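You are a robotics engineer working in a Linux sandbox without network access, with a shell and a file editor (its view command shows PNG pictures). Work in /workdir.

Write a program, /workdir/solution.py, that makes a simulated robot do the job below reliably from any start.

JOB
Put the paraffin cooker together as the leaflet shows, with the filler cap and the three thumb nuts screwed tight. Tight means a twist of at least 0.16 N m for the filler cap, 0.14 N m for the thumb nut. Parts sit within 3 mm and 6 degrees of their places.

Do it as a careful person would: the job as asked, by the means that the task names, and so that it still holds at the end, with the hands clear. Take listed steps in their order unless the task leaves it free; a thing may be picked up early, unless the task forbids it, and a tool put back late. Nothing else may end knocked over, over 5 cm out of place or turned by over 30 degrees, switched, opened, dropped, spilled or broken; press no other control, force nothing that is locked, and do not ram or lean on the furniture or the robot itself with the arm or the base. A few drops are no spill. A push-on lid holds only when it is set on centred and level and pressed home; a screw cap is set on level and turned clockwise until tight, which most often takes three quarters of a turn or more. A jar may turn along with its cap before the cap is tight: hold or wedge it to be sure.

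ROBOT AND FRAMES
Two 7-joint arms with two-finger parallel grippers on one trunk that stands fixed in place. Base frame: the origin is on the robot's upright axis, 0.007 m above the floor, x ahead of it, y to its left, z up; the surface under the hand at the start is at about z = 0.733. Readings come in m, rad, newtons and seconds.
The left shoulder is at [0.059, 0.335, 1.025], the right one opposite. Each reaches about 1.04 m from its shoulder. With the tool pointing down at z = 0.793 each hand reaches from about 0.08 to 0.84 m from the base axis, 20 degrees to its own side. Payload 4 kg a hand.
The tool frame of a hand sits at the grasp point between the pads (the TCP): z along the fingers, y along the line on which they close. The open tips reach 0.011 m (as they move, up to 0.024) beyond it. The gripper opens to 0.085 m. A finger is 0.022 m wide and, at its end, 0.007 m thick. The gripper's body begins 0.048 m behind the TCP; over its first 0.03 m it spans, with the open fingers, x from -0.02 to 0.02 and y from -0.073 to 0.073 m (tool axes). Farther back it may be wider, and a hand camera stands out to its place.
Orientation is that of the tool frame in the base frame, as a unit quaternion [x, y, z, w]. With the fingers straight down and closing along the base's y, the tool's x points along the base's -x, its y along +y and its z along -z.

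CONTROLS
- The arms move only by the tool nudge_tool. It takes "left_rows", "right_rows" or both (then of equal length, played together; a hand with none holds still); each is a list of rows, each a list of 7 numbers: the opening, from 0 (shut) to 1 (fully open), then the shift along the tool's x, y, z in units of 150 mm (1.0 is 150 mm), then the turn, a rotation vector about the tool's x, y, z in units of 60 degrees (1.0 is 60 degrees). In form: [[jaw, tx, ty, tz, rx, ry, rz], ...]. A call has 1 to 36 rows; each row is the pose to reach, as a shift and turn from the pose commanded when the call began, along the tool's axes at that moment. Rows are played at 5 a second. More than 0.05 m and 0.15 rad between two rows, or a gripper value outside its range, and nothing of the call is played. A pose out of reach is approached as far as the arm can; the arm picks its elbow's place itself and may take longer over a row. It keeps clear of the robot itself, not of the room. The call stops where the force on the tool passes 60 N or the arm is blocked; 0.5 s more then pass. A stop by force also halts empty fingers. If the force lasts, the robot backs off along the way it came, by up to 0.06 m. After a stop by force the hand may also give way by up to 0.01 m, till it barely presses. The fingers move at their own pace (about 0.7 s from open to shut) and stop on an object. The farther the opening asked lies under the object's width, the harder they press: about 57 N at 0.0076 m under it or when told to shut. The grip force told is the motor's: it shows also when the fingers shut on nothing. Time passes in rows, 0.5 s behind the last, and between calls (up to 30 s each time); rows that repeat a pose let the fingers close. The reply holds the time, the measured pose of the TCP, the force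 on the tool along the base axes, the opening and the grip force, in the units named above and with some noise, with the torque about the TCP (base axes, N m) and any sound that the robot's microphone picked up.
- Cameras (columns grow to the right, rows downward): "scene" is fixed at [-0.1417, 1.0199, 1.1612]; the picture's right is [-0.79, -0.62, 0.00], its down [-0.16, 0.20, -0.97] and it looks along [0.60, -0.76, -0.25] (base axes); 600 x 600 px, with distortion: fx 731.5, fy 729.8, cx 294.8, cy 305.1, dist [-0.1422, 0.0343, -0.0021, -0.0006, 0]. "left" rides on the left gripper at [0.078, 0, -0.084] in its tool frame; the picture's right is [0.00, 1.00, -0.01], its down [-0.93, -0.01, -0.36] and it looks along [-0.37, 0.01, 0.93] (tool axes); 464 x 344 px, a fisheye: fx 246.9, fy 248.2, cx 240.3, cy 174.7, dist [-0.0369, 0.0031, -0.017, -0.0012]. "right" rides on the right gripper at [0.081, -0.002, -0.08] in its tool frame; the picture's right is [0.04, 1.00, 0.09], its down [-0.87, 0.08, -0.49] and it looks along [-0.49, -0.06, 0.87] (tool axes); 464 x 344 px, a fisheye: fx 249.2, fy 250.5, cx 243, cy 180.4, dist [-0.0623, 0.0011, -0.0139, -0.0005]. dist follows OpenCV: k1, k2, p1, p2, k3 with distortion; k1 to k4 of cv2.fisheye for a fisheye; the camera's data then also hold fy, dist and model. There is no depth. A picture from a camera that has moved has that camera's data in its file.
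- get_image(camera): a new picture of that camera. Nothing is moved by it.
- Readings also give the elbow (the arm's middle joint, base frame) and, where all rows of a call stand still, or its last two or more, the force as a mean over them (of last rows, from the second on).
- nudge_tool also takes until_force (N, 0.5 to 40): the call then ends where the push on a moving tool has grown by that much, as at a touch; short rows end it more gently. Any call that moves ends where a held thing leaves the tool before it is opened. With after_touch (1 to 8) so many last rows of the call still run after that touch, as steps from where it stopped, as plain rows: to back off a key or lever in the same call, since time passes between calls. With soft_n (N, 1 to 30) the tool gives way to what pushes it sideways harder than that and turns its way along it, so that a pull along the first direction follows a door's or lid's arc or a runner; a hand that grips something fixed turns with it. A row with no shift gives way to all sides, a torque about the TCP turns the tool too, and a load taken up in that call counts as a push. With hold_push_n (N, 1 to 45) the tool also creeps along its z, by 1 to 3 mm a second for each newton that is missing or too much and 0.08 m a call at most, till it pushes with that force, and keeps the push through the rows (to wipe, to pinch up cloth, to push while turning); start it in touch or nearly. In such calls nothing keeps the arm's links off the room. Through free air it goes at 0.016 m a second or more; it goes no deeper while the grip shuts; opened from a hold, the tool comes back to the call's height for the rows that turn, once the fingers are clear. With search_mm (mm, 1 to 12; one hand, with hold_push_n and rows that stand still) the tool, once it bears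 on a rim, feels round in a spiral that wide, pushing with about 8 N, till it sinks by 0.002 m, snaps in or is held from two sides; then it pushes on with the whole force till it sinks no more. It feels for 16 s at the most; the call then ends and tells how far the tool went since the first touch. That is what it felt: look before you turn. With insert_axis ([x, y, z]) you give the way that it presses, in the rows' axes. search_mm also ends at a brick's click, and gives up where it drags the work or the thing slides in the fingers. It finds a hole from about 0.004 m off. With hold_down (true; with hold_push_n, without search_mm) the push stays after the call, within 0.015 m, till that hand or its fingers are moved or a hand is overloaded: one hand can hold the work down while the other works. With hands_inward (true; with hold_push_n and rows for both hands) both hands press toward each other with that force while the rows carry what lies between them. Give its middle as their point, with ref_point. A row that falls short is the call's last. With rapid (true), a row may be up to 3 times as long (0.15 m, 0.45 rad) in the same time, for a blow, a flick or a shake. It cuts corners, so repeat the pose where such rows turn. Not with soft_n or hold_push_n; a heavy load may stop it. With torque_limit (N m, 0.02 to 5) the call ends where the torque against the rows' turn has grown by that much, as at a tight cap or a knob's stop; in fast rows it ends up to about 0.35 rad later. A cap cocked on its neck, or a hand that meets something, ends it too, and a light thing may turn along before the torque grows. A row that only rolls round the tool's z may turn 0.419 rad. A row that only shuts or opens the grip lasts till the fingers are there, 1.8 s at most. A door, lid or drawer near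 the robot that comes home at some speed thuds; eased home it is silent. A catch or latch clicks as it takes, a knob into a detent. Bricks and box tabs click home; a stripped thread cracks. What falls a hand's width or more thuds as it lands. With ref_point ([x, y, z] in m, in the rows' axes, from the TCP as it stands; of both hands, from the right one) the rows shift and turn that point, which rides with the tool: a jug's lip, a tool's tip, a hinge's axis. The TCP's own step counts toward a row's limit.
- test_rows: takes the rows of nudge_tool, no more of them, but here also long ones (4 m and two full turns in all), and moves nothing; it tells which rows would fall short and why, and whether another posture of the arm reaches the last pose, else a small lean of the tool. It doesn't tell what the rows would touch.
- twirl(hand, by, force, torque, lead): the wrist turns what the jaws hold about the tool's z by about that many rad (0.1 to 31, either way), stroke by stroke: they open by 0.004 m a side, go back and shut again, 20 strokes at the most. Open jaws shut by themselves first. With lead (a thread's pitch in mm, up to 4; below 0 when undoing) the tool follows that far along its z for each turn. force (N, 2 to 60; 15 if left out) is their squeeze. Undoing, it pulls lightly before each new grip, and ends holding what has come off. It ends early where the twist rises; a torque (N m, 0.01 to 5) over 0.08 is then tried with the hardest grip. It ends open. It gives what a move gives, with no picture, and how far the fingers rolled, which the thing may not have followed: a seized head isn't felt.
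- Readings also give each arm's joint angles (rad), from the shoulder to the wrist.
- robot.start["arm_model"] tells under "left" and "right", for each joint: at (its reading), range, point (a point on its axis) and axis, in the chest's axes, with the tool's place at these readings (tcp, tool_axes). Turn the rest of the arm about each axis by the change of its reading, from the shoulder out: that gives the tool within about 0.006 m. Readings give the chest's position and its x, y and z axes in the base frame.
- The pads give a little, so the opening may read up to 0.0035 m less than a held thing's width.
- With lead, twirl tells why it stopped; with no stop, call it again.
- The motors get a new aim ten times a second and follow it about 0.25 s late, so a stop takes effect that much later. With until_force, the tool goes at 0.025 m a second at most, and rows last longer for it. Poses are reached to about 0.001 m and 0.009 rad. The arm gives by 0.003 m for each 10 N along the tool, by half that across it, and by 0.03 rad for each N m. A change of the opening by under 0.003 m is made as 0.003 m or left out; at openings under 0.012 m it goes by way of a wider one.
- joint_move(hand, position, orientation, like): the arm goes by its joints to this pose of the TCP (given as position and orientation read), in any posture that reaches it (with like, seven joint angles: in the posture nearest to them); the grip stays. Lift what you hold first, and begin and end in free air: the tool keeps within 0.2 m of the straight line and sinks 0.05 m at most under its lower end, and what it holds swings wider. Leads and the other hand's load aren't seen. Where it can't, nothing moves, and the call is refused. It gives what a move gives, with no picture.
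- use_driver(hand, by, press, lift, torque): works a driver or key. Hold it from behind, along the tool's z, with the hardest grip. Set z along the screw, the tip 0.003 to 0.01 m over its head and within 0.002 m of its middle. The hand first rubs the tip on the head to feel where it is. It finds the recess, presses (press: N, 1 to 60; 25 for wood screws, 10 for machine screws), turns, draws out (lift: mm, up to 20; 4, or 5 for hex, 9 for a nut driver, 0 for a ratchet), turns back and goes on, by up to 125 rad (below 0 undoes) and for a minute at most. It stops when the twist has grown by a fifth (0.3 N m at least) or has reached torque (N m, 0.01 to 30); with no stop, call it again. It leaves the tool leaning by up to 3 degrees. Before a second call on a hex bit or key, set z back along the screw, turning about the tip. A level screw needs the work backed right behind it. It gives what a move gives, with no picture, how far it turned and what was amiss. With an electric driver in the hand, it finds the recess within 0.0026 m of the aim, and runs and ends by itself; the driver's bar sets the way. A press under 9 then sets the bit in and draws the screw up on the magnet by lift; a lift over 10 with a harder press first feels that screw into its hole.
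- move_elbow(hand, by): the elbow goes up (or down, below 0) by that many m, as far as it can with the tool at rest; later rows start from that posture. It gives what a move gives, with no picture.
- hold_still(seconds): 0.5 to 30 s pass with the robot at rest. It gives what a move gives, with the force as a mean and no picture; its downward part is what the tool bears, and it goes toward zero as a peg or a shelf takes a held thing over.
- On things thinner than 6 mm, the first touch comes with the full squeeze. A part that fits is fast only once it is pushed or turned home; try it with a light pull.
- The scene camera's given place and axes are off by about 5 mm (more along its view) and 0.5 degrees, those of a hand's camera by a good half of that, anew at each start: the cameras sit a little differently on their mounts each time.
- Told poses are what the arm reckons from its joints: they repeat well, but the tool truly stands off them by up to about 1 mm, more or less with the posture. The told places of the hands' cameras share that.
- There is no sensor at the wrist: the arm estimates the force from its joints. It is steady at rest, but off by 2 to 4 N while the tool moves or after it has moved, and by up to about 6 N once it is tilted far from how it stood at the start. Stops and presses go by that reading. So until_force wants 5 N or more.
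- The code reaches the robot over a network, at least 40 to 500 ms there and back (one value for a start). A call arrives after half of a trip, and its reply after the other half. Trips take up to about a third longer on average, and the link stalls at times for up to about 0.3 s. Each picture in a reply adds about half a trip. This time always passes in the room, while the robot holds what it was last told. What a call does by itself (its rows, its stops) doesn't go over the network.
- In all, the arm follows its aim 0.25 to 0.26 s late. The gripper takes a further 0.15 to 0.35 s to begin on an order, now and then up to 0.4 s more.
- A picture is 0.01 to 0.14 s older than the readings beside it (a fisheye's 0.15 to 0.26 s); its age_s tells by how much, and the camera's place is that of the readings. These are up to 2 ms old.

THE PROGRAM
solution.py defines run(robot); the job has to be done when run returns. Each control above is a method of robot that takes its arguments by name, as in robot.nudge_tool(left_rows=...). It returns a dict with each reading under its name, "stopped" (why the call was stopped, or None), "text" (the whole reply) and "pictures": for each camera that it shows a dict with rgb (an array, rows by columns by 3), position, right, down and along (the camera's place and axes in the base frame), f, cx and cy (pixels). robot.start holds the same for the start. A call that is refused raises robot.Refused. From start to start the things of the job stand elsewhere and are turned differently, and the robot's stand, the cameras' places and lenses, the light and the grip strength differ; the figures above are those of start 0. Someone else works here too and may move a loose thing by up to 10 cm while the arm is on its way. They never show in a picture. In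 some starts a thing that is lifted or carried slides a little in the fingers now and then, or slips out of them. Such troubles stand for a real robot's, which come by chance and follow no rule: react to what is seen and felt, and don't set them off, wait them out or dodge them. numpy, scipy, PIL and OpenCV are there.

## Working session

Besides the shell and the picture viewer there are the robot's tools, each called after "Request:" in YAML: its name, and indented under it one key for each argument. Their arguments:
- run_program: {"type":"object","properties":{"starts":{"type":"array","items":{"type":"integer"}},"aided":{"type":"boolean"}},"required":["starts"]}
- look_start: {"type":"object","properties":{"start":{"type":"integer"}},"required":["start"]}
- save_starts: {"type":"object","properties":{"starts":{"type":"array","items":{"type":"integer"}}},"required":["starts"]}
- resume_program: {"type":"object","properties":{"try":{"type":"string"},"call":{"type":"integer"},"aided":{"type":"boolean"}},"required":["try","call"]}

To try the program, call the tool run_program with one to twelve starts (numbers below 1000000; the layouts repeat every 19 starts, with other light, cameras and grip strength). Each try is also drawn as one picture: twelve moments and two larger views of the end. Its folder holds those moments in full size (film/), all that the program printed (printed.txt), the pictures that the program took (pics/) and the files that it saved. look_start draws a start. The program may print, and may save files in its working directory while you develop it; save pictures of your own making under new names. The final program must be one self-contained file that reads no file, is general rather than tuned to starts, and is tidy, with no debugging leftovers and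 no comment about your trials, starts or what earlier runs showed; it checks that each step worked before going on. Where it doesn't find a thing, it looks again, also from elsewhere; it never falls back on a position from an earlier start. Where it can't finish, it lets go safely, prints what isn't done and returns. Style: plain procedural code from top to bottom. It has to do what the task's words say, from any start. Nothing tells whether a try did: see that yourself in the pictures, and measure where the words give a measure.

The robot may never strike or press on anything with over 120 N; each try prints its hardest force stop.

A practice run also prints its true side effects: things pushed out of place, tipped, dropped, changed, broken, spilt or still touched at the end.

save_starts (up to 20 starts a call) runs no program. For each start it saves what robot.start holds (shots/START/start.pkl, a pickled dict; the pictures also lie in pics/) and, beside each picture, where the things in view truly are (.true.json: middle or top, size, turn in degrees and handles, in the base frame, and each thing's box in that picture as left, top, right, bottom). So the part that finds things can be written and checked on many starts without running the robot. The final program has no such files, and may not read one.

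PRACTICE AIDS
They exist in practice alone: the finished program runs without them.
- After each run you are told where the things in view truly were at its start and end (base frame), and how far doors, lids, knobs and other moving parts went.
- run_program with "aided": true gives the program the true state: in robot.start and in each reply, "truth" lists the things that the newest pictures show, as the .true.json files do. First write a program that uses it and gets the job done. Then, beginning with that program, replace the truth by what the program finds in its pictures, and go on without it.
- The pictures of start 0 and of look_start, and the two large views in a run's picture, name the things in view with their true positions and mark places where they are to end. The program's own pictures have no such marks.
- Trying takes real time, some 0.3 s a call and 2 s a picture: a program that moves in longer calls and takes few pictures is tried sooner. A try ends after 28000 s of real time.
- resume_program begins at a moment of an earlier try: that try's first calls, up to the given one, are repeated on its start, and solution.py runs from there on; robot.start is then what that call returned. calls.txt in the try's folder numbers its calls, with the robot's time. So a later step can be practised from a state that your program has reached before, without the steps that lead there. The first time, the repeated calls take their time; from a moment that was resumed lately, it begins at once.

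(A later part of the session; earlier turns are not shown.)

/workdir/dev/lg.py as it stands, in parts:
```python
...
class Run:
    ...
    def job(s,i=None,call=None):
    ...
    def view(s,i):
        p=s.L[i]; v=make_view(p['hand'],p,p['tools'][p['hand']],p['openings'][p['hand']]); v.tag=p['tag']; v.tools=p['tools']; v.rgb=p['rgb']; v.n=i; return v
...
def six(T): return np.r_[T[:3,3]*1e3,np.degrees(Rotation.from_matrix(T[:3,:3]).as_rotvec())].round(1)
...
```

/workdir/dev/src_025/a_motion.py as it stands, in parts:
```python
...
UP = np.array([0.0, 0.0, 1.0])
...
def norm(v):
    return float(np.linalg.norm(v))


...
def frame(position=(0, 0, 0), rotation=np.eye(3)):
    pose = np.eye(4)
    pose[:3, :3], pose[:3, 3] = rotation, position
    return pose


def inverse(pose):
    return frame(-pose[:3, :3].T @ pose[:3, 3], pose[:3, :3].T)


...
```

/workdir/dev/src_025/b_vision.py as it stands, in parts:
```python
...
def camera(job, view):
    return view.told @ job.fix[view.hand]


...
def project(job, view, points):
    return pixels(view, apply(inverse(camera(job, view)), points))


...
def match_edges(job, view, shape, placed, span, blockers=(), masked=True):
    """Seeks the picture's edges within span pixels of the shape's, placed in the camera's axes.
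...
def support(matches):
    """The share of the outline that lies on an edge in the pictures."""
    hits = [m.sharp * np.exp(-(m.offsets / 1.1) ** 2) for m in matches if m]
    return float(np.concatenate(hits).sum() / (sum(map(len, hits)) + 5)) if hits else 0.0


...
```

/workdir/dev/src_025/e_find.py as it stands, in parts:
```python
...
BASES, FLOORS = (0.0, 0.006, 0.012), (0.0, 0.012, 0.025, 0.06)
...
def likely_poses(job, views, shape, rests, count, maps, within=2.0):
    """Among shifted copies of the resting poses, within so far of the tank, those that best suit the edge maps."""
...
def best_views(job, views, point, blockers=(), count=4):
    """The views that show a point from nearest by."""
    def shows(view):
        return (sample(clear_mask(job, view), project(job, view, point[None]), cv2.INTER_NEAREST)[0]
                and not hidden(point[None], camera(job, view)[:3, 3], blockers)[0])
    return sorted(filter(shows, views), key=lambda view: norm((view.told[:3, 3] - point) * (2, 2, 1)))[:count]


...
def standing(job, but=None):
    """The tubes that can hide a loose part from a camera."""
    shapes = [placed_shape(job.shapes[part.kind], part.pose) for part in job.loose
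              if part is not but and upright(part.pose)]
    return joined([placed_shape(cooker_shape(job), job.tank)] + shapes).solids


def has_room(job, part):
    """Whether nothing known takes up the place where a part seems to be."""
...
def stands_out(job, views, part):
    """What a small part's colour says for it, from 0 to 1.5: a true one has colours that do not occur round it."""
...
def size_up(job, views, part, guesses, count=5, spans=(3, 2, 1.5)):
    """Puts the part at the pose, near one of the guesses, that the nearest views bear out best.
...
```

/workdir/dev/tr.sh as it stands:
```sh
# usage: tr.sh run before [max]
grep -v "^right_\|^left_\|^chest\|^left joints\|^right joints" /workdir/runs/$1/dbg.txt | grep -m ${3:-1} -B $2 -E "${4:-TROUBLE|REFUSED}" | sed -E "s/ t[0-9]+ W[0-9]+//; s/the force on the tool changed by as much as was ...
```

Request:
run_program:
  starts: [133,135,137,139,140,141,143,145,148,149,150,151]
  aided: false

```text
start 133: the program ran to its end; ended at 1990 s after 905 calls; force stops 0; side effects: none; picture: runs/025_start133/film.png
truly, at the start (base frame, m): paraffin cooker tank middle [0.644, 0.047, 0.814], turned 7.0 degrees; wick middle [0.64, -0.202, 0.752], turned -90.0 degrees; wick middle [0.627, -0.405, 0.752], turned 96.0 degrees; wick middle [0.573, -0.391, 0.752], turned -31.0 degrees; wick middle [0.61, -0.171, 0.752], turned -165.0 degrees; wick middle [0.422, -0.112, 0.752], turned 111.0 degrees; wick middle [0.658, -0.331, 0.752], turned 21.0 degrees; narrow burner sleeve middle [0.48, -0.101, 0.772], turned -88.0 degrees; wide burner sleeve middle [0.878, -0.128, 0.772], turned 108.0 degrees; cooker chimney middle [0.757, -0.386, 0.774], turned -166.0 degrees; flame spreader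 middle [0.617, -0.249, 0.745], turned -117.0 degrees; pot stand middle [0.607, 0.298, 0.746], turned 171.0 degrees; spacer middle [0.42, 0.342, 0.787], turned -1.0 degrees; spacer middle [0.424, 0.284, 0.787], turned 26.0 degrees; spacer middle [0.459, 0.254, 0.787], turned 61.0 degrees; filler cap middle [0.466, -0.026, 0.74], turned -142.0 degrees
truly, at the end (base frame, m): paraffin cooker tank middle [0.64, 0.047, 0.814], turned 93.0 degrees; narrow burner sleeve middle [0.639, 0.047, 0.83], turned 25.0 degrees; wide burner sleeve middle [0.64, 0.047, 0.83], turned 172.0 degrees; cooker chimney middle [0.641, 0.048, 0.831], turned -42.0 degrees; flame spreader middle [0.639, 0.047, 0.873], turned -4.0 degrees; pot stand middle [0.641, 0.045, 0.889], turned -147.0 degrees; spacer middle [0.678, 0.121, 0.833], turned 131.0 degrees; spacer middle [0.685, -0.022, 0.833], turned 147.0 degrees; spacer middle [0.557, 0.042, 0.833], turned 112.0 degrees; filler cap middle [0.721, 0.051, 0.798], turned -82.0 degrees; thumb nut middle [0.685, -0.023, 0.89], turned 54.0 degrees; thumb nut middle [0.557, 0.042, 0.89], turned 13.0 degrees; thumb nut middle [0.678, 0.121, 0.89], turned 172.0 degrees

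start 135: the program ran to its end; ended at 1916 s after 947 calls; force stops 0; side effects: none; picture: runs/025_start135/film.png
truly, at the start (base frame, m): paraffin cooker tank middle [0.567, -0.024, 0.832], turned -118.0 degrees; wick middle [0.37, -0.136, 0.767], turned 109.0 degrees; wick middle [0.339, -0.359, 0.767], turned 96.0 degrees; wick middle [0.342, -0.272, 0.767], turned -107.0 degrees; wick middle [0.502, -0.163, 0.767], turned 9.0 degrees; wick middle [0.362, -0.193, 0.767], turned -116.0 degrees; wick middle [0.484, -0.283, 0.767], turned -67.0 degrees; narrow burner sleeve middle [0.758, -0.327, 0.788], turned 155.0 degrees; wide burner sleeve middle [0.57, -0.445, 0.788], turned 117.0 degrees; cooker chimney middle [0.774, -0.191, 0.789], turned 64.0 degrees; flame spreader middle [0.651, -0.35, 0.76], turned -4.0 degrees; pot stand middle [0.679, 0.405, 0.761], turned -73.0 degrees; spacer middle [0.537, 0.33, 0.803], turned -76.0 degrees; spacer middle [0.542, 0.282, 0.803], turned 82.0 degrees; spacer middle [0.508, 0.264, 0.803], turned -68.0 degrees; filler cap middle [0.387, -0.423, 0.755], turned 20.0 degrees
truly, at the end (base frame, m): paraffin cooker tank middle [0.57, -0.018, 0.832], turned -122.0 degrees; narrow burner sleeve middle [0.57, -0.018, 0.847], turned 173.0 degrees; wide burner sleeve middle [0.57, -0.018, 0.847], turned 165.0 degrees; cooker chimney middle [0.57, -0.017, 0.849], turned 62.0 degrees; flame spreader middle [0.57, -0.018, 0.893], turned 24.0 degrees; pot stand middle [0.573, -0.019, 0.909], turned -122.0 degrees; spacer middle [0.644, -0.063, 0.851], turned -48.0 degrees; spacer middle [0.573, 0.069, 0.851], turned 40.0 degrees; spacer middle [0.494, -0.058, 0.851], turned -82.0 degrees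; filler cap middle [0.498, 0.027, 0.815], turned -99.0 degrees; thumb nut middle [0.494, -0.059, 0.91], turned -122.0 degrees; thumb nut middle [0.644, -0.063, 0.91], turned 73.0 degrees; thumb nut middle [0.573, 0.069, 0.91], turned 117.0 degrees
Trouble: the nut is no longer where it was.

start 137: the program ran to its end; ended at 2445 s after 1231 calls; force stops 0; side effects: none; picture: runs/025_start137/film.png
truly, at the start (base frame, m): paraffin cooker tank middle [0.708, 0.06, 0.817], turned -89.0 degrees; wick middle [0.704, -0.244, 0.752], turned 96.0 degrees; wick middle [0.65, -0.21, 0.752], turned 118.0 degrees; wick middle [0.488, 0.129, 0.752], turned -73.0 degrees; wick middle [0.687, -0.067, 0.752], turned 72.0 degrees; wick middle [0.631, -0.119, 0.752], turned -18.0 degrees; wick middle [0.634, -0.274, 0.752], turned 98.0 degrees; narrow burner sleeve middle [0.537, 0.029, 0.773], turned 96.0 degrees; wide burner sleeve middle [0.818, -0.163, 0.773], turned 127.0 degrees; cooker chimney middle [0.826, -0.392, 0.774], turned -137.0 degrees; flame spreader middle [0.703, -0.356, 0.744], turned -143.0 degrees; pot stand middle [0.648, 0.466, 0.746], turned -156.0 degrees; spacer middle [0.5, 0.408, 0.788], turned -129.0 degrees; spacer middle [0.5, 0.371, 0.788], turned -33.0 degrees; spacer middle [0.509, 0.316, 0.788], turned -118.0 degrees; filler cap middle [0.684, -0.162, 0.739], turned -59.0 degrees
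truly, at the end (base frame, m): paraffin cooker tank middle [0.716, 0.075, 0.817], turned -63.0 degrees; wick middle [0.678, 0.077, 0.815], turned 104.0 degrees; wick middle [0.734, 0.041, 0.815], turned -26.0 degrees; wick middle [0.696, 0.043, 0.815], turned 8.0 degrees; wick middle [0.699, 0.109, 0.815], turned -134.0 degrees; narrow burner sleeve middle [0.717, 0.075, 0.833], turned 53.0 degrees; wide burner sleeve middle [0.717, 0.075, 0.833], turned 135.0 degrees; cooker chimney middle [0.716, 0.076, 0.835], turned -108.0 degrees; flame spreader middle [0.717, 0.075, 0.879], turned 0.0 degrees; pot stand middle [0.716, 0.073, 0.895], turned 178.0 degrees; spacer middle [0.642, 0.122, 0.836], turned -171.0 degrees; spacer middle [0.794, 0.115, 0.836], turned -83.0 degrees; spacer middle [0.712, -0.012, 0.836], turned -121.0 degrees; filler cap middle [0.64, 0.036, 0.8], turned -153.0 degrees; thumb nut middle [0.643, 0.122, 0.896], turned 51.0 degrees; thumb nut middle [0.794, 0.115, 0.896], turned 116.0 degrees
Trouble: the fingers met something on the cooker.
Trouble: the spreader slipped out of the fingers.

start 139: the program ran to its end; ended at 1962 s after 1017 calls; force stops 0; side effects: none; picture: runs/025_start139/film.png
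truly, at the start (base frame, m): paraffin cooker tank middle [0.663, -0.069, 0.829], turned 83.0 degrees; wick middle [0.518, -0.481, 0.762], turned 177.0 degrees; wick middle [0.42, -0.097, 0.762], turned -98.0 degrees; wick middle [0.505, -0.377, 0.762], turned -3.0 degrees; wick middle [0.747, -0.222, 0.762], turned -79.0 degrees; wick middle [0.529, -0.171, 0.762], turned -23.0 degrees; wick middle [0.362, -0.291, 0.762], turned 46.0 degrees; narrow burner sleeve middle [0.521, 0.057, 0.784], turned -53.0 degrees; wide burner sleeve middle [0.597, -0.502, 0.784], turned -31.0 degrees; cooker chimney middle [0.684, -0.314, 0.785], turned -19.0 degrees; flame spreader middle [0.545, -0.286, 0.754], turned -19.0 degrees; pot stand middle [0.708, 0.171, 0.756], turned 91.0 degrees; spacer middle [0.582, 0.392, 0.799], turned -132.0 degrees; spacer middle [0.547, 0.347, 0.799], turned -125.0 degrees; spacer middle [0.542, 0.288, 0.799], turned -136.0 degrees; filler cap middle [0.355, -0.337, 0.749], turned -111.0 degrees
truly, at the end (base frame, m): paraffin cooker tank middle [0.665, -0.066, 0.829], turned 84.0 degrees; narrow burner sleeve middle [0.664, -0.066, 0.845], turned -80.0 degrees; wide burner sleeve middle [0.665, -0.066, 0.845], turned -18.0 degrees; cooker chimney middle [0.665, -0.065, 0.847], turned -27.0 degrees; flame spreader middle [0.665, -0.066, 0.893], turned -5.0 degrees; pot stand middle [0.662, -0.065, 0.909], turned 85.0 degrees; spacer middle [0.576, -0.056, 0.849], turned 159.0 degrees; spacer middle [0.702, -0.148, 0.849], turned -152.0 degrees; spacer middle [0.717, 0.007, 0.849], turned -160.0 degrees; filler cap middle [0.752, -0.074, 0.811], turned 98.0 degrees; thumb nut middle [0.575, -0.057, 0.91], turned -67.0 degrees; thumb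 nut middle [0.717, 0.007, 0.91], turned 79.0 degrees; thumb nut middle [0.702, -0.148, 0.91], turned -119.0 degrees
Trouble: the spacer slipped out of the fingers.

start 140: the program ran to its end; ended at 2175 s after 1132 calls; force stops 0; side effects: none; picture: runs/025_start140/film.png
truly, at the start (base frame, m): paraffin cooker tank middle [0.711, -0.044, 0.818], turned -106.0 degrees; wick middle [0.557, -0.359, 0.755], turned -70.0 degrees; wick middle [0.58, -0.192, 0.755], turned 179.0 degrees; wick middle [0.553, -0.003, 0.755], turned 69.0 degrees; wick middle [0.712, -0.416, 0.755], turned 153.0 degrees; wick middle [0.452, -0.511, 0.755], turned -141.0 degrees; wick middle [0.543, -0.178, 0.755], turned 129.0 degrees; narrow burner sleeve middle [0.48, -0.074, 0.775], turned -132.0 degrees; wide burner sleeve middle [0.811, -0.464, 0.775], turned 65.0 degrees; cooker chimney middle [0.795, -0.247, 0.777], turned 168.0 degrees; flame spreader middle [0.672, -0.206, 0.748], turned -59.0 degrees; pot stand middle [0.775, 0.199, 0.749], turned -31.0 degrees; spacer middle [0.569, 0.272, 0.79], turned 0.0 degrees; spacer middle [0.565, 0.228, 0.79], turned 158.0 degrees; spacer middle [0.542, 0.199, 0.79], turned 136.0 degrees; filler cap middle [0.628, -0.271, 0.743], turned 177.0 degrees
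truly, at the end (base frame, m): paraffin cooker tank middle [0.72, -0.047, 0.818], turned -116.0 degrees; wick middle [0.736, -0.014, 0.816], turned 173.0 degrees; wick middle [0.703, -0.08, 0.816], turned 92.0 degrees; wick middle [0.683, -0.049, 0.816], turned -141.0 degrees; wick middle [0.7, -0.017, 0.816], turned -158.0 degrees; narrow burner sleeve middle [0.719, -0.047, 0.833], turned -138.0 degrees; wide burner sleeve middle [0.72, -0.046, 0.833], turned 108.0 degrees; cooker chimney middle [0.719, -0.048, 0.835], turned 174.0 degrees; flame spreader middle [0.72, -0.047, 0.878], turned -75.0 degrees; pot stand middle [0.72, -0.044, 0.893], turned 4.0 degrees; spacer middle [0.795, -0.084, 0.836], turned 93.0 degrees; spacer middle [0.65, -0.095, 0.836], turned 122.0 degrees; filler cap middle [0.646, -0.011, 0.801], turned -60.0 degrees; thumb nut middle [0.714, 0.037, 0.894], turned -8.0 degrees; thumb nut middle [0.65, -0.094, 0.894], turned -116.0 degrees; thumb nut middle [0.795, -0.084, 0.894], turned 28.0 degrees
Trouble: the fingers did not close on the nut.

start 141: the program ran to its end; ended at 1761 s after 912 calls; force stops 0; side effects: none; picture: runs/025_start141/film.png
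truly, at the start (base frame, m): paraffin cooker tank middle [0.616, -0.162, 0.835], turned -86.0 degrees; wick middle [0.477, -0.295, 0.768], turned -172.0 degrees; wick middle [0.455, -0.155, 0.768], turned 177.0 degrees; wick middle [0.534, -0.49, 0.768], turned -86.0 degrees; wick middle [0.383, -0.596, 0.768], turned 127.0 degrees; wick middle [0.413, -0.566, 0.768], turned -131.0 degrees; wick middle [0.382, -0.234, 0.768], turned 146.0 degrees; narrow burner sleeve middle [0.789, -0.266, 0.789], turned 177.0 degrees; wide burner sleeve middle [0.639, -0.54, 0.789], turned -75.0 degrees; cooker chimney middle [0.604, -0.368, 0.791], turned 94.0 degrees; flame spreader middle [0.477, -0.434, 0.76], turned -116.0 degrees; pot stand middle [0.731, 0.175, 0.762], turned 86.0 degrees; spacer middle [0.533, 0.237, 0.805], turned 64.0 degrees; spacer middle [0.54, 0.189, 0.805], turned 0.0 degrees; spacer middle [0.518, 0.16, 0.805], turned -162.0 degrees; filler cap middle [0.501, 0.036, 0.767], turned 170.0 degrees
truly, at the end (base frame, m): paraffin cooker tank middle [0.613, -0.164, 0.835], turned -85.0 degrees; wick middle [0.609, -0.125, 0.832], turned -146.0 degrees; wick middle [0.582, -0.186, 0.832], turned -158.0 degrees; wick middle [0.616, -0.202, 0.832], turned -81.0 degrees; wick middle [0.578, -0.148, 0.832], turned -129.0 degrees; narrow burner sleeve middle [0.613, -0.164, 0.851], turned -147.0 degrees; wide burner sleeve middle [0.613, -0.164, 0.851], turned -62.0 degrees; cooker chimney middle [0.613, -0.163, 0.852], turned 99.0 degrees; flame spreader middle [0.613, -0.164, 0.898], turned -90.0 degrees; pot stand middle [0.612, -0.166, 0.914], turned 155.0 degrees; spacer middle [0.561, -0.091, 0.854], turned 28.0 degrees; spacer middle [0.702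, -0.156, 0.854], turned -65.0 degrees; spacer middle [0.575, -0.245, 0.854], turned -177.0 degrees; filler cap middle [0.526, -0.172, 0.817], turned -82.0 degrees; thumb nut middle [0.576, -0.245, 0.915], turned 137.0 degrees; thumb nut middle [0.702, -0.156, 0.915], turned 25.0 degrees

start 143: the program ran to its end; ended at 2782 s after 1289 calls; force stops 0; side effects: none; picture: runs/025_start143/film.png
truly, at the start (base frame, m): paraffin cooker tank middle [0.431, 0.076, 0.817], turned -4.0 degrees; wick middle [0.476, -0.06, 0.754], turned -22.0 degrees; wick middle [0.667, -0.046, 0.754], turned 165.0 degrees; wick middle [0.699, -0.231, 0.754], turned -32.0 degrees; wick middle [0.486, -0.162, 0.754], turned 127.0 degrees; wick middle [0.612, 0.071, 0.754], turned -33.0 degrees; wick middle [0.497, -0.291, 0.754], turned 16.0 degrees; narrow burner sleeve middle [0.719, -0.089, 0.774], turned 173.0 degrees; wide burner sleeve middle [0.908, -0.11, 0.774], turned -173.0 degrees; cooker chimney middle [0.736, 0.066, 0.775], turned -92.0 degrees; flame spreader middle [0.576, -0.293, 0.746], turned 70.0 degrees; pot stand middle [0.59, 0.33, 0.748], turned 84.0 degrees; spacer middle [0.425, 0.441, 0.789], turned 46.0 degrees; spacer middle [0.392, 0.436, 0.789], turned -52.0 degrees; spacer middle [0.398, 0.378, 0.789], turned 87.0 degrees; filler cap middle [0.622, -0.063, 0.742], turned -53.0 degrees
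truly, at the end (base frame, m): paraffin cooker tank middle [0.428, 0.076, 0.817], turned -8.0 degrees; wick middle [0.464, 0.071, 0.815], turned 29.0 degrees; narrow burner sleeve middle [0.428, 0.076, 0.832], turned 145.0 degrees; wide burner sleeve middle [0.428, 0.076, 0.832], turned -84.0 degrees; cooker chimney middle [0.428, 0.075, 0.834], turned -55.0 degrees; flame spreader middle [0.429, 0.076, 0.877], turned 127.0 degrees; pot stand middle [0.426, 0.075, 0.892], turned 112.0 degrees; spacer middle [0.439, 0.16, 0.835], turned -35.0 degrees; spacer middle [0.349, 0.044, 0.835], turned -70.0 degrees; spacer middle [0.495, 0.024, 0.835], turned 40.0 degrees; filler cap middle [0.417, -0.006, 0.8], turned 168.0 degrees; thumb nut middle [0.495, 0.024, 0.893], turned 38.0 degrees; thumb nut middle [0.439, 0.159, 0.893], turned -13.0 degrees; thumb nut middle [0.35, 0.044, 0.893], turned 116.0 degrees; peg board middle [0.396, 0.373, 0.75], turned -102.0 degrees
Trouble: the wick slipped out of the fingers.
Trouble: the narrow sleeve is no longer where it was.
Trouble: the spreader slipped out of the fingers.
Trouble: the stand slipped out of the fingers.

start 145: the program ran to its end; ended at 2044 s after 972 calls; force stops 0; side effects: none; picture: runs/025_start145/film.png
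truly, at the start (base frame, m): paraffin cooker tank middle [0.557, 0.156, 0.831], turned -72.0 degrees; wick middle [0.438, 0.097, 0.766], turned -121.0 degrees; wick middle [0.63, -0.185, 0.766], turned -106.0 degrees; wick middle [0.66, -0.222, 0.766], turned -170.0 degrees; wick middle [0.435, 0.04, 0.766], turned 115.0 degrees; wick middle [0.573, -0.177, 0.766], turned 66.0 degrees; narrow burner sleeve middle [0.556, 0.001, 0.786], turned -40.0 degrees; wide burner sleeve middle [0.927, -0.19, 0.786], turned 71.0 degrees; cooker chimney middle [0.73, -0.03, 0.788], turned -85.0 degrees; flame spreader middle [0.795, -0.121, 0.758], turned -177.0 degrees; pot stand middle [0.57, 0.465, 0.759], turned -149.0 degrees; spacer middle [0.348, 0.51, 0.801], turned -96.0 degrees; spacer middle [0.376, 0.463, 0.801], turned 14.0 degrees; spacer middle [0.398, 0.407, 0.801], turned 118.0 degrees; filler cap middle [0.451, -0.202, 0.753], turned 28.0 degrees; thumb nut middle [0.538, 0.319, 0.752], turned 127.0 degrees
truly, at the end (base frame, m): paraffin cooker tank middle [0.547, 0.165, 0.831], turned -73.0 degrees; wick middle [0.559, 0.129, 0.829], turned -25.0 degrees; wick middle [0.509, 0.174, 0.829], turned -102.0 degrees; wick middle [0.535, 0.201, 0.829], turned -91.0 degrees; wick middle [0.521, 0.137, 0.829], turned 123.0 degrees; narrow burner sleeve middle [0.546, 0.165, 0.847], turned -22.0 degrees; wide burner sleeve middle [0.547, 0.165, 0.847], turned -169.0 degrees; cooker chimney middle [0.546, 0.166, 0.848], turned -46.0 degrees; flame spreader middle [0.547, 0.165, 0.893], turned -140.0 degrees; pot stand middle [0.546, 0.163, 0.909], turned 168.0 degrees; spacer middle [0.482, 0.224, 0.85], turned -144.0 degrees; spacer middle [0.63, 0.192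, 0.85], turned 31.0 degrees; spacer middle [0.528, 0.079, 0.85], turned 21.0 degrees; filler cap middle [0.465, 0.139, 0.813], turned -167.0 degrees; thumb nut middle [0.63, 0.191, 0.91], turned 124.0 degrees; thumb nut middle [0.528, 0.08, 0.91], turned -14.0 degrees
Trouble: the wick slipped out of the fingers.

start 148: the program ran to its end; ended at 2012 s after 1003 calls; force stops 0; side effects: none; picture: runs/025_start148/film.png
truly, at the start (base frame, m): paraffin cooker tank middle [0.611, -0.024, 0.826], turned -91.0 degrees; wick middle [0.553, -0.351, 0.762], turned -170.0 degrees; wick middle [0.488, -0.327, 0.762], turned -90.0 degrees; wick middle [0.441, -0.321, 0.762], turned -31.0 degrees; wick middle [0.519, -0.335, 0.762], turned 104.0 degrees; wick middle [0.386, -0.075, 0.762], turned -141.0 degrees; narrow burner sleeve middle [0.498, -0.217, 0.783], turned -55.0 degrees; wide burner sleeve middle [0.634, -0.413, 0.783], turned -96.0 degrees; cooker chimney middle [0.621, -0.262, 0.784], turned 85.0 degrees; flame spreader middle [0.386, -0.476, 0.755], turned 166.0 degrees; pot stand middle [0.718, 0.323, 0.756], turned 4.0 degrees; spacer middle [0.535, 0.366, 0.798], turned -42.0 degrees; spacer middle [0.528, 0.334, 0.798], turned 48.0 degrees; spacer middle [0.503, 0.318, 0.798], turned -81.0 degrees; filler cap middle [0.738, -0.334, 0.75], turned 93.0 degrees; thumb nut middle [0.392, -0.004, 0.749], turned 94.0 degrees
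truly, at the end (base frame, m): paraffin cooker tank middle [0.612, -0.027, 0.826], turned -123.0 degrees; wick middle [0.574, -0.025, 0.824], turned -123.0 degrees; wick middle [0.595, 0.006, 0.824], turned 15.0 degrees; wick middle [0.632, 0.004, 0.824], turned 56.0 degrees; narrow burner sleeve middle [0.612, -0.027, 0.842], turned -39.0 degrees; wide burner sleeve middle [0.612, -0.028, 0.842], turned -130.0 degrees; cooker chimney middle [0.611, -0.027, 0.844], turned 27.0 degrees; flame spreader middle [0.612, -0.027, 0.888], turned -137.0 degrees; pot stand middle [0.612, -0.025, 0.903], turned -3.0 degrees; spacer middle [0.617, 0.059, 0.845], turned -114.0 degrees; spacer middle [0.684, -0.075, 0.845], turned -56.0 degrees; spacer middle [0.535, -0.066, 0.845], turned -115.0 degrees; filler cap middle [0.541, 0.019, 0.809], turned -121.0 degrees; thumb nut middle [0.535, -0.066, 0.904], turned -74.0 degrees; thumb nut middle [0.617, 0.059, 0.904], turned 127.0 degrees; thumb nut middle [0.684, -0.075, 0.904], turned -41.0 degrees
Trouble: the fingers met something beside the cap.

start 149: the program ran to its end; ended at 2300 s after 1073 calls; force stops 0; side effects: none; picture: runs/025_start149/film.png
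truly, at the start (base frame, m): paraffin cooker tank middle [0.66, 0.018, 0.83], turned -12.0 degrees; wick middle [0.51, 0.077, 0.763], turned 77.0 degrees; wick middle [0.503, -0.041, 0.763], turned -162.0 degrees; wick middle [0.605, -0.262, 0.763], turned -33.0 degrees; wick middle [0.683, -0.367, 0.763], turned -178.0 degrees; wick middle [0.73, -0.277, 0.763], turned -75.0 degrees; wick middle [0.697, -0.405, 0.763], turned 14.0 degrees; narrow burner sleeve middle [0.829, 0.071, 0.784], turned -155.0 degrees; wide burner sleeve middle [0.783, -0.385, 0.784], turned -84.0 degrees; cooker chimney middle [0.865, -0.088, 0.786], turned 91.0 degrees; flame spreader middle [0.645, -0.153, 0.755], turned -5.0 degrees; pot stand middle [0.725, 0.42, 0.756], turned -9.0 degrees; spacer middle [0.535, 0.42, 0.8], turned -63.0 degrees; spacer middle [0.525, 0.376, 0.8], turned 45.0 degrees; spacer middle [0.502, 0.334, 0.8], turned -64.0 degrees; filler cap middle [0.844, -0.235, 0.75], turned -161.0 degrees
truly, at the end (base frame, m): paraffin cooker tank middle [0.66, 0.031, 0.83], turned -13.0 degrees; wick middle [0.699, 0.022, 0.828], turned 54.0 degrees; narrow burner sleeve middle [0.66, 0.032, 0.846], turned 173.0 degrees; wide burner sleeve middle [0.66, 0.031, 0.846], turned -64.0 degrees; cooker chimney middle [0.661, 0.033, 0.848], turned 100.0 degrees; flame spreader middle [0.661, 0.032, 0.893], turned -38.0 degrees; pot stand middle [0.661, 0.034, 0.91], turned -13.0 degrees; spacer middle [0.575, 0.005, 0.85], turned -83.0 degrees; spacer middle [0.68, 0.119, 0.85], turned -96.0 degrees; spacer middle [0.726, -0.029, 0.85], turned -179.0 degrees; filler cap middle [0.641, -0.054, 0.812], turned 99.0 degrees; thumb nut middle [0.68, 0.119, 0.911],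 turned -178.0 degrees; thumb nut middle [0.726, -0.03, 0.911], turned -162.0 degrees; thumb nut middle [0.575, 0.005, 0.911], turned -117.0 degrees
Trouble: the spreader is no longer where it was.
Trouble: the stand slipped out of the fingers.

start 150: the program ran to its end; ended at 1963 s after 965 calls; force stops 0; side effects: none; picture: runs/025_start150/film.png
truly, at the start (base frame, m): paraffin cooker tank middle [0.572, 0.072, 0.836], turned 22.0 degrees; wick middle [0.564, -0.23, 0.769], turned -126.0 degrees; wick middle [0.539, -0.158, 0.769], turned -112.0 degrees; wick middle [0.604, -0.26, 0.769], turned 158.0 degrees; wick middle [0.421, 0.156, 0.769], turned 56.0 degrees; wick middle [0.41, -0.158, 0.776], turned 105.0 degrees; wick middle [0.524, -0.32, 0.769], turned -130.0 degrees; narrow burner sleeve middle [0.596, -0.147, 0.79], turned 82.0 degrees; wide burner sleeve middle [0.671, -0.292, 0.79], turned -82.0 degrees; cooker chimney middle [0.74, -0.119, 0.792], turned -114.0 degrees; flame spreader middle [0.688, -0.463, 0.761], turned 8.0 degrees; pot stand middle [0.55, 0.333, 0.762], turned -84.0 degrees; spacer middle [0.387, 0.454, 0.806], turned 19.0 degrees; spacer middle [0.383, 0.411, 0.806], turned -62.0 degrees; spacer middle [0.397, 0.375, 0.806], turned -133.0 degrees; filler cap middle [0.486, -0.1, 0.756], turned 30.0 degrees
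truly, at the end (base frame, m): paraffin cooker tank middle [0.572, 0.073, 0.836], turned 21.0 degrees; wick middle [0.542, 0.097, 0.834], turned -104.0 degrees; wick middle [0.609, 0.087, 0.834], turned -151.0 degrees; narrow burner sleeve middle [0.572, 0.073, 0.852], turned 103.0 degrees; wide burner sleeve middle [0.572, 0.073, 0.852], turned -81.0 degrees; cooker chimney middle [0.573, 0.071, 0.854], turned -92.0 degrees; flame spreader middle [0.572, 0.074, 0.899], turned 59.0 degrees; pot stand middle [0.575, 0.072, 0.916], turned -99.0 degrees; spacer middle [0.661, 0.059, 0.855], turned -69.0 degrees; spacer middle [0.515, 0.003, 0.855], turned -63.0 degrees; spacer middle [0.54, 0.157, 0.855], turned -128.0 degrees; filler cap middle [0.604, -0.009, 0.818], turned -86.0 degrees; thumb nut middle [0.54, 0.156, 0.917], turned 50.0 degrees; thumb nut middle [0.661, 0.059, 0.917], turned 43.0 degrees; thumb nut middle [0.516, 0.003, 0.917], turned -105.0 degrees; peg board middle [0.389, 0.37, 0.765], turned -91.0 degrees
Trouble: the nut is no longer where it was.

start 151: the program ran to its end; ended at 793 s after 358 calls; force stops 0; side effects: solar red lead a is still touched; picture: runs/025_start151/film.png
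truly, at the start (base frame, m): paraffin cooker tank middle [0.465, 0.171, 0.826], turned 109.0 degrees; wick middle [0.299, 0.367, 0.763], turned 110.0 degrees; wick middle [0.541, -0.289, 0.763], turned -54.0 degrees; wick middle [0.639, -0.081, 0.763], turned 7.0 degrees; wick middle [0.545, -0.165, 0.763], turned 26.0 degrees; wick middle [0.74, -0.15, 0.763], turned 8.0 degrees; wick middle [0.601, -0.194, 0.763], turned 66.0 degrees; narrow burner sleeve middle [0.484, 0.02, 0.783], turned -88.0 degrees; wide burner sleeve middle [0.767, -0.061, 0.783], turned -158.0 degrees; cooker chimney middle [0.73, 0.119, 0.784], turned -76.0 degrees; flame spreader middle [0.563, -0.001, 0.755], turned 43.0 degrees; pot stand middle [0.495, 0.551, 0.757], turned 15.0 degrees; spacer middle [0.317, 0.529, 0.797], turned -125.0 degrees; spacer middle [0.315, 0.493, 0.797], turned 129.0 degrees; spacer middle [0.332, 0.466, 0.797], turned -101.0 degrees; filler cap middle [0.654, -0.155, 0.751], turned 169.0 degrees
truly, at the end (base frame, m): paraffin cooker tank middle [0.464, 0.17, 0.826], turned 108.0 degrees; wick middle [0.299, 0.367, 0.763], turned 110.0 degrees; wick middle [0.44, 0.143, 0.824], turned -7.0 degrees; wick middle [0.454, 0.205, 0.824], turned 25.0 degrees; wick middle [0.489, 0.197, 0.824], turned 14.0 degrees; wick middle [0.475, 0.135, 0.824], turned -24.0 degrees; wick middle [0.429, 0.177, 0.824], turned 113.0 degrees; narrow burner sleeve middle [0.484, 0.02, 0.783], turned -88.0 degrees; wide burner sleeve middle [0.767, -0.061, 0.783], turned -158.0 degrees; cooker chimney middle [0.73, 0.119, 0.784], turned -76.0 degrees; flame spreader middle [0.563, -0.001, 0.755], turned 43.0 degrees; pot stand middle [0.495, 0.551, 0.757], turned 15.0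 degrees; spacer middle [0.317, 0.529, 0.797], turned -125.0 degrees; spacer middle [0.315, 0.493, 0.797], turned 129.0 degrees; spacer middle [0.332, 0.466, 0.797], turned -101.0 degrees; filler cap middle [0.543, 0.195, 0.809], turned 26.0 degrees
Trouble: the right arm met something on its way.
Trouble: the right arm met something on its way.
Trouble: the right arm met something on its way.
Trouble: the right arm met something on its way.
Trouble: the right arm met something on its way.
Trouble: the right arm met something on its way.
Trouble: the right arm met something on its way.
Trouble: the right arm met something on its way.
Stopped: trying again did not help. Not done: wick, narrow sleeve, wide sleeve, chimney, spreader, spacer, spacer, spacer, stand, nut, nut, nut
Trouble: the right arm met something on its way.
Trouble: the right arm met something on its way.
Trouble: the right arm met something on its way.
Trouble: the right arm met something on its way.
Trouble: the right arm met something on its way.
Trouble: the right arm met something on its way.
Trouble: the right arm met something on its way.
Trouble: the right arm met something on its way.
```

```bash
cd /workdir/dev; sh tr.sh 025_start151 14 2 "TROUBLE in fit" | cut -c1-330; sed -n '1,3p' /workdir/runs/025_start151/printed.txt
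```

```text
 #335 travel/look_from r p [0.8602,-0.719,0.8239] F [-1.6,3.1,-2.6] Tz -0.43 w 0.0264 e [ 0.2 -0.3 -0. ] 
 see_loose wick [115,116,115,116] [-0.2 -0.5 -0.2 0 -0.1 -1.5] 0.25 [0.2,0.2,0.28,0.26] [70,72,70,72]
 #337 pick/set_aside r p [0.8591,-0.7183,0.7805] F [-1.8,2.7,-2.9] Tz -0.29 w 0.0264 e [-0.4 -0.1 0.3] 
 #338 pick/set_aside r p [0.8597,-0.7177,0.7679] F [-2.4,2.4,-1.4] Tz -0.5 w 0.0264 e [ 0.2 0.5 -0.3] 
 see_loose wick [115,116,117,115,116,117] [-0.4 -0.9 1.3 -0.1 0.4 -1.4] 0.22 [0.2,0.17,0.12,0.27,0.28,0.24] [67,76,102,67,76,102]
 #340 set_jaw/close_on r p [0.8598,-0.7185,0.7682] F [-2.6,3.3,-1.5] Tz -1.23 w 0.014 e [ 0.1 -0.8 0.3] 
 #341 rise/pick r p [0.8598,-0.7184,0.7684] F [13.7,-8.0,-12.7] Tz 0.23 w 0.014 e [ 0. 0.1 -24.8] SHORT 
e: 84.8
 see_held wick 118 [0.0 0 0 0 0 0] 0.09 0.09 0.0s ALARM
== inspect 342 119
 #343 travel/inspect r p [0.8606,-0.719,0.769] F [3.2,1.5,-9.9] Tz -0.79 w 0.014 e [ 440.6 -719. -371. ] SHORT {'stopped': 'row 5 (right hand): the arm was blocked (hand on something outside)
TROUBLE in pick the right arm met something on its way
TROUBLE in set_aside the right arm met something on its way
TROUBLE in free the right arm met something on its way
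TROUBLE in fit_part the right arm met something on its way
Trouble: the right arm met something on its way.
Trouble: the right arm met something on its way.
Trouble: the right arm met something on its way.
```

View /workdir/runs/025_start151/film.png

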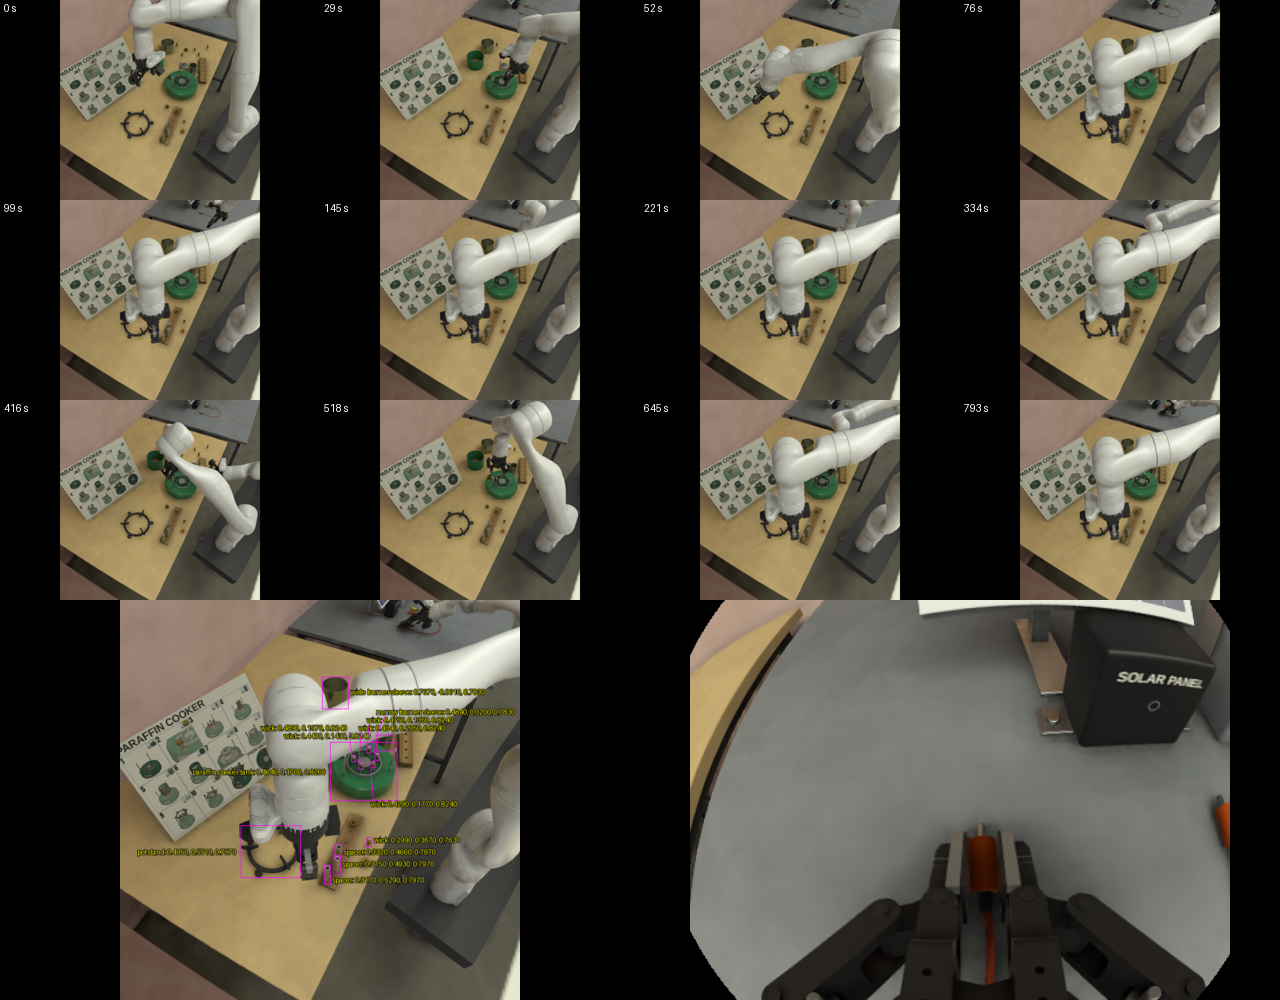

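```bash
cd /workdir/dev; grep -E "take_stock|EXAMINED|^      |   tank " /workdir/runs/025_start151/dbg.txt | cut -c1-170; cat > q7.py <<'E'
from lg import *
R=Run('025_start151'); job=R.job(call=sorted(R.ex['states'])[1])
views=[R.view(i) for i in range(42)]
P=np.array([0.299,0.367,job.table])
part=NS(kind='wick',pose=frame(P))
print('room',has_room(job,part))
size_up(job,views,part,[frame(P)]); print(part.score,six(part.pose),stands_out(job,views,part))
bv=best_views(job,views,P+0.03*UP,standing(job,part),5); print([v.n for v in bv])
ims=[]
for v in bv:
    c=project(job,v,(P+0.02*UP)[None])[0]; ims.append(cv2.resize(cv2.getRectSubPix(v.rgb,(70,70),tuple(map(float,c))),None,fx=4,fy=4))
    print(v.n,c,support([match_edges(job,v,job.shapes['wick'],inverse(camera(job,v))@part.pose,2.0)]))
cv2.imwrite('/workdir/v/a.png',np.hstack(ims)[...,::-1])
shape=job.shapes['wick']; maps={}
rests=[frame((job.table+z)*UP) for z in BASES]
ps=likely_poses(job,views,shape,rests,300,maps)
print([(i,six(p)[:3]) for i,p in enumerate(ps) if norm(p[:2,3]-P[:2])<0.02])
E
python q7.py
```

```text
== take_stock 3 0
   EXAMINED wick 44 [ 0.544 -0.165  0.763] [-0. -0.  1.] [-0.1 -0.2 0.6 0 0 0] 1.44 -> 0.61
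   EXAMINED wick 48 [ 0.858 -0.719  0.751] [0.98 0.2  0.02] [3.3 -4.8 -10.0 0.3 -1.4 1.7] 0.79 -> 0.22
   EXAMINED wick 52 [ 0.879 -0.714  0.751] [-0.97 -0.25  0.03] [-1.0 3.4 1.1 -0.3 1.6 4.1] 0.77 -> 0.29
   tank [464.6 170.7 742.9  -0.    0.   18.8] [464.6 170.7 742.9 0 0 18.8] size 0.973 [array([ 1.5,  1.6, -1.2,  0.2,  0.3,  0. ]), array([ 1. ,  2.8,  0.6, -0.1, -0. , -
      spreader [562.5  -1.5 744.5  -0.   -0.   -0. ] 0.00
      narrow sleeve [483.6  19.3 743.1   0.   -0.    0. ] 0.00
      stand [495.9 548.3 742.2   0.   -0.   45.4] 0.00
      chimney [730.9 118.7 743.8  -0.   -0.   -0. ] 0.00
      wide sleeve [766.7 -61.3 742.5  -0.   -0.   -0. ] 0.00
      spacer [332.6 465.8 754.9  -0.   -0.   -0. ] 0.00
      spacer [317.5 528.9 754.6   0.   -0.   -0. ] 0.00
      spacer [315.1 492.4 755.   -0.    0.   -0. ] 0.00
      nut [271.3 416.5 742.3   0.    0.    0. ] 0.00
      cap [ 654.3 -155.2  742.4   -0.     0.    -0. ] 0.00
      nut [369.  345.6 754.    0.    0.   -0. ] 0.00
      nut [436.6 349.1 742.4  -0.   -0.    0. ] 0.00
      wick [ 740.8 -150.5  743.6   -0.    -0.     0. ] 1.86
      wick [ 540.7 -290.   743.9    0.     0.     0. ] 1.58
      wick [639.1 -81.3 747.8  -0.   -0.   -0. ] 2.02
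      wick [ 600.5 -195.   743.9    0.    -0.     0. ] 1.72
      wick [ 544.2 -165.2  744.1    0.    -0.    -0. ] 0.61
      wick [ 897.9 -709.   750.2  117.7   14.9 -121.3] 0.29
room True
0.32597483849244463 [299.  366.5 743.8   0.    0.   -0. ] 1.1009174311926606
[2, 1, 3, 39, 0]
2 [194.4865 189.1554] 0.33147887068810994
1 [262.2868 187.9276] 0.22513192209846866
3 [130.1513 189.8421] 0.28581969431108295
39 [62.0546 62.741 ] 0.3230940306837885
0 [320.1443 182.7474] 0.30292941642973364
[(34, array([303. , 364.5, 742.9])), (196, array([316.5, 375. , 754.9]))]
```

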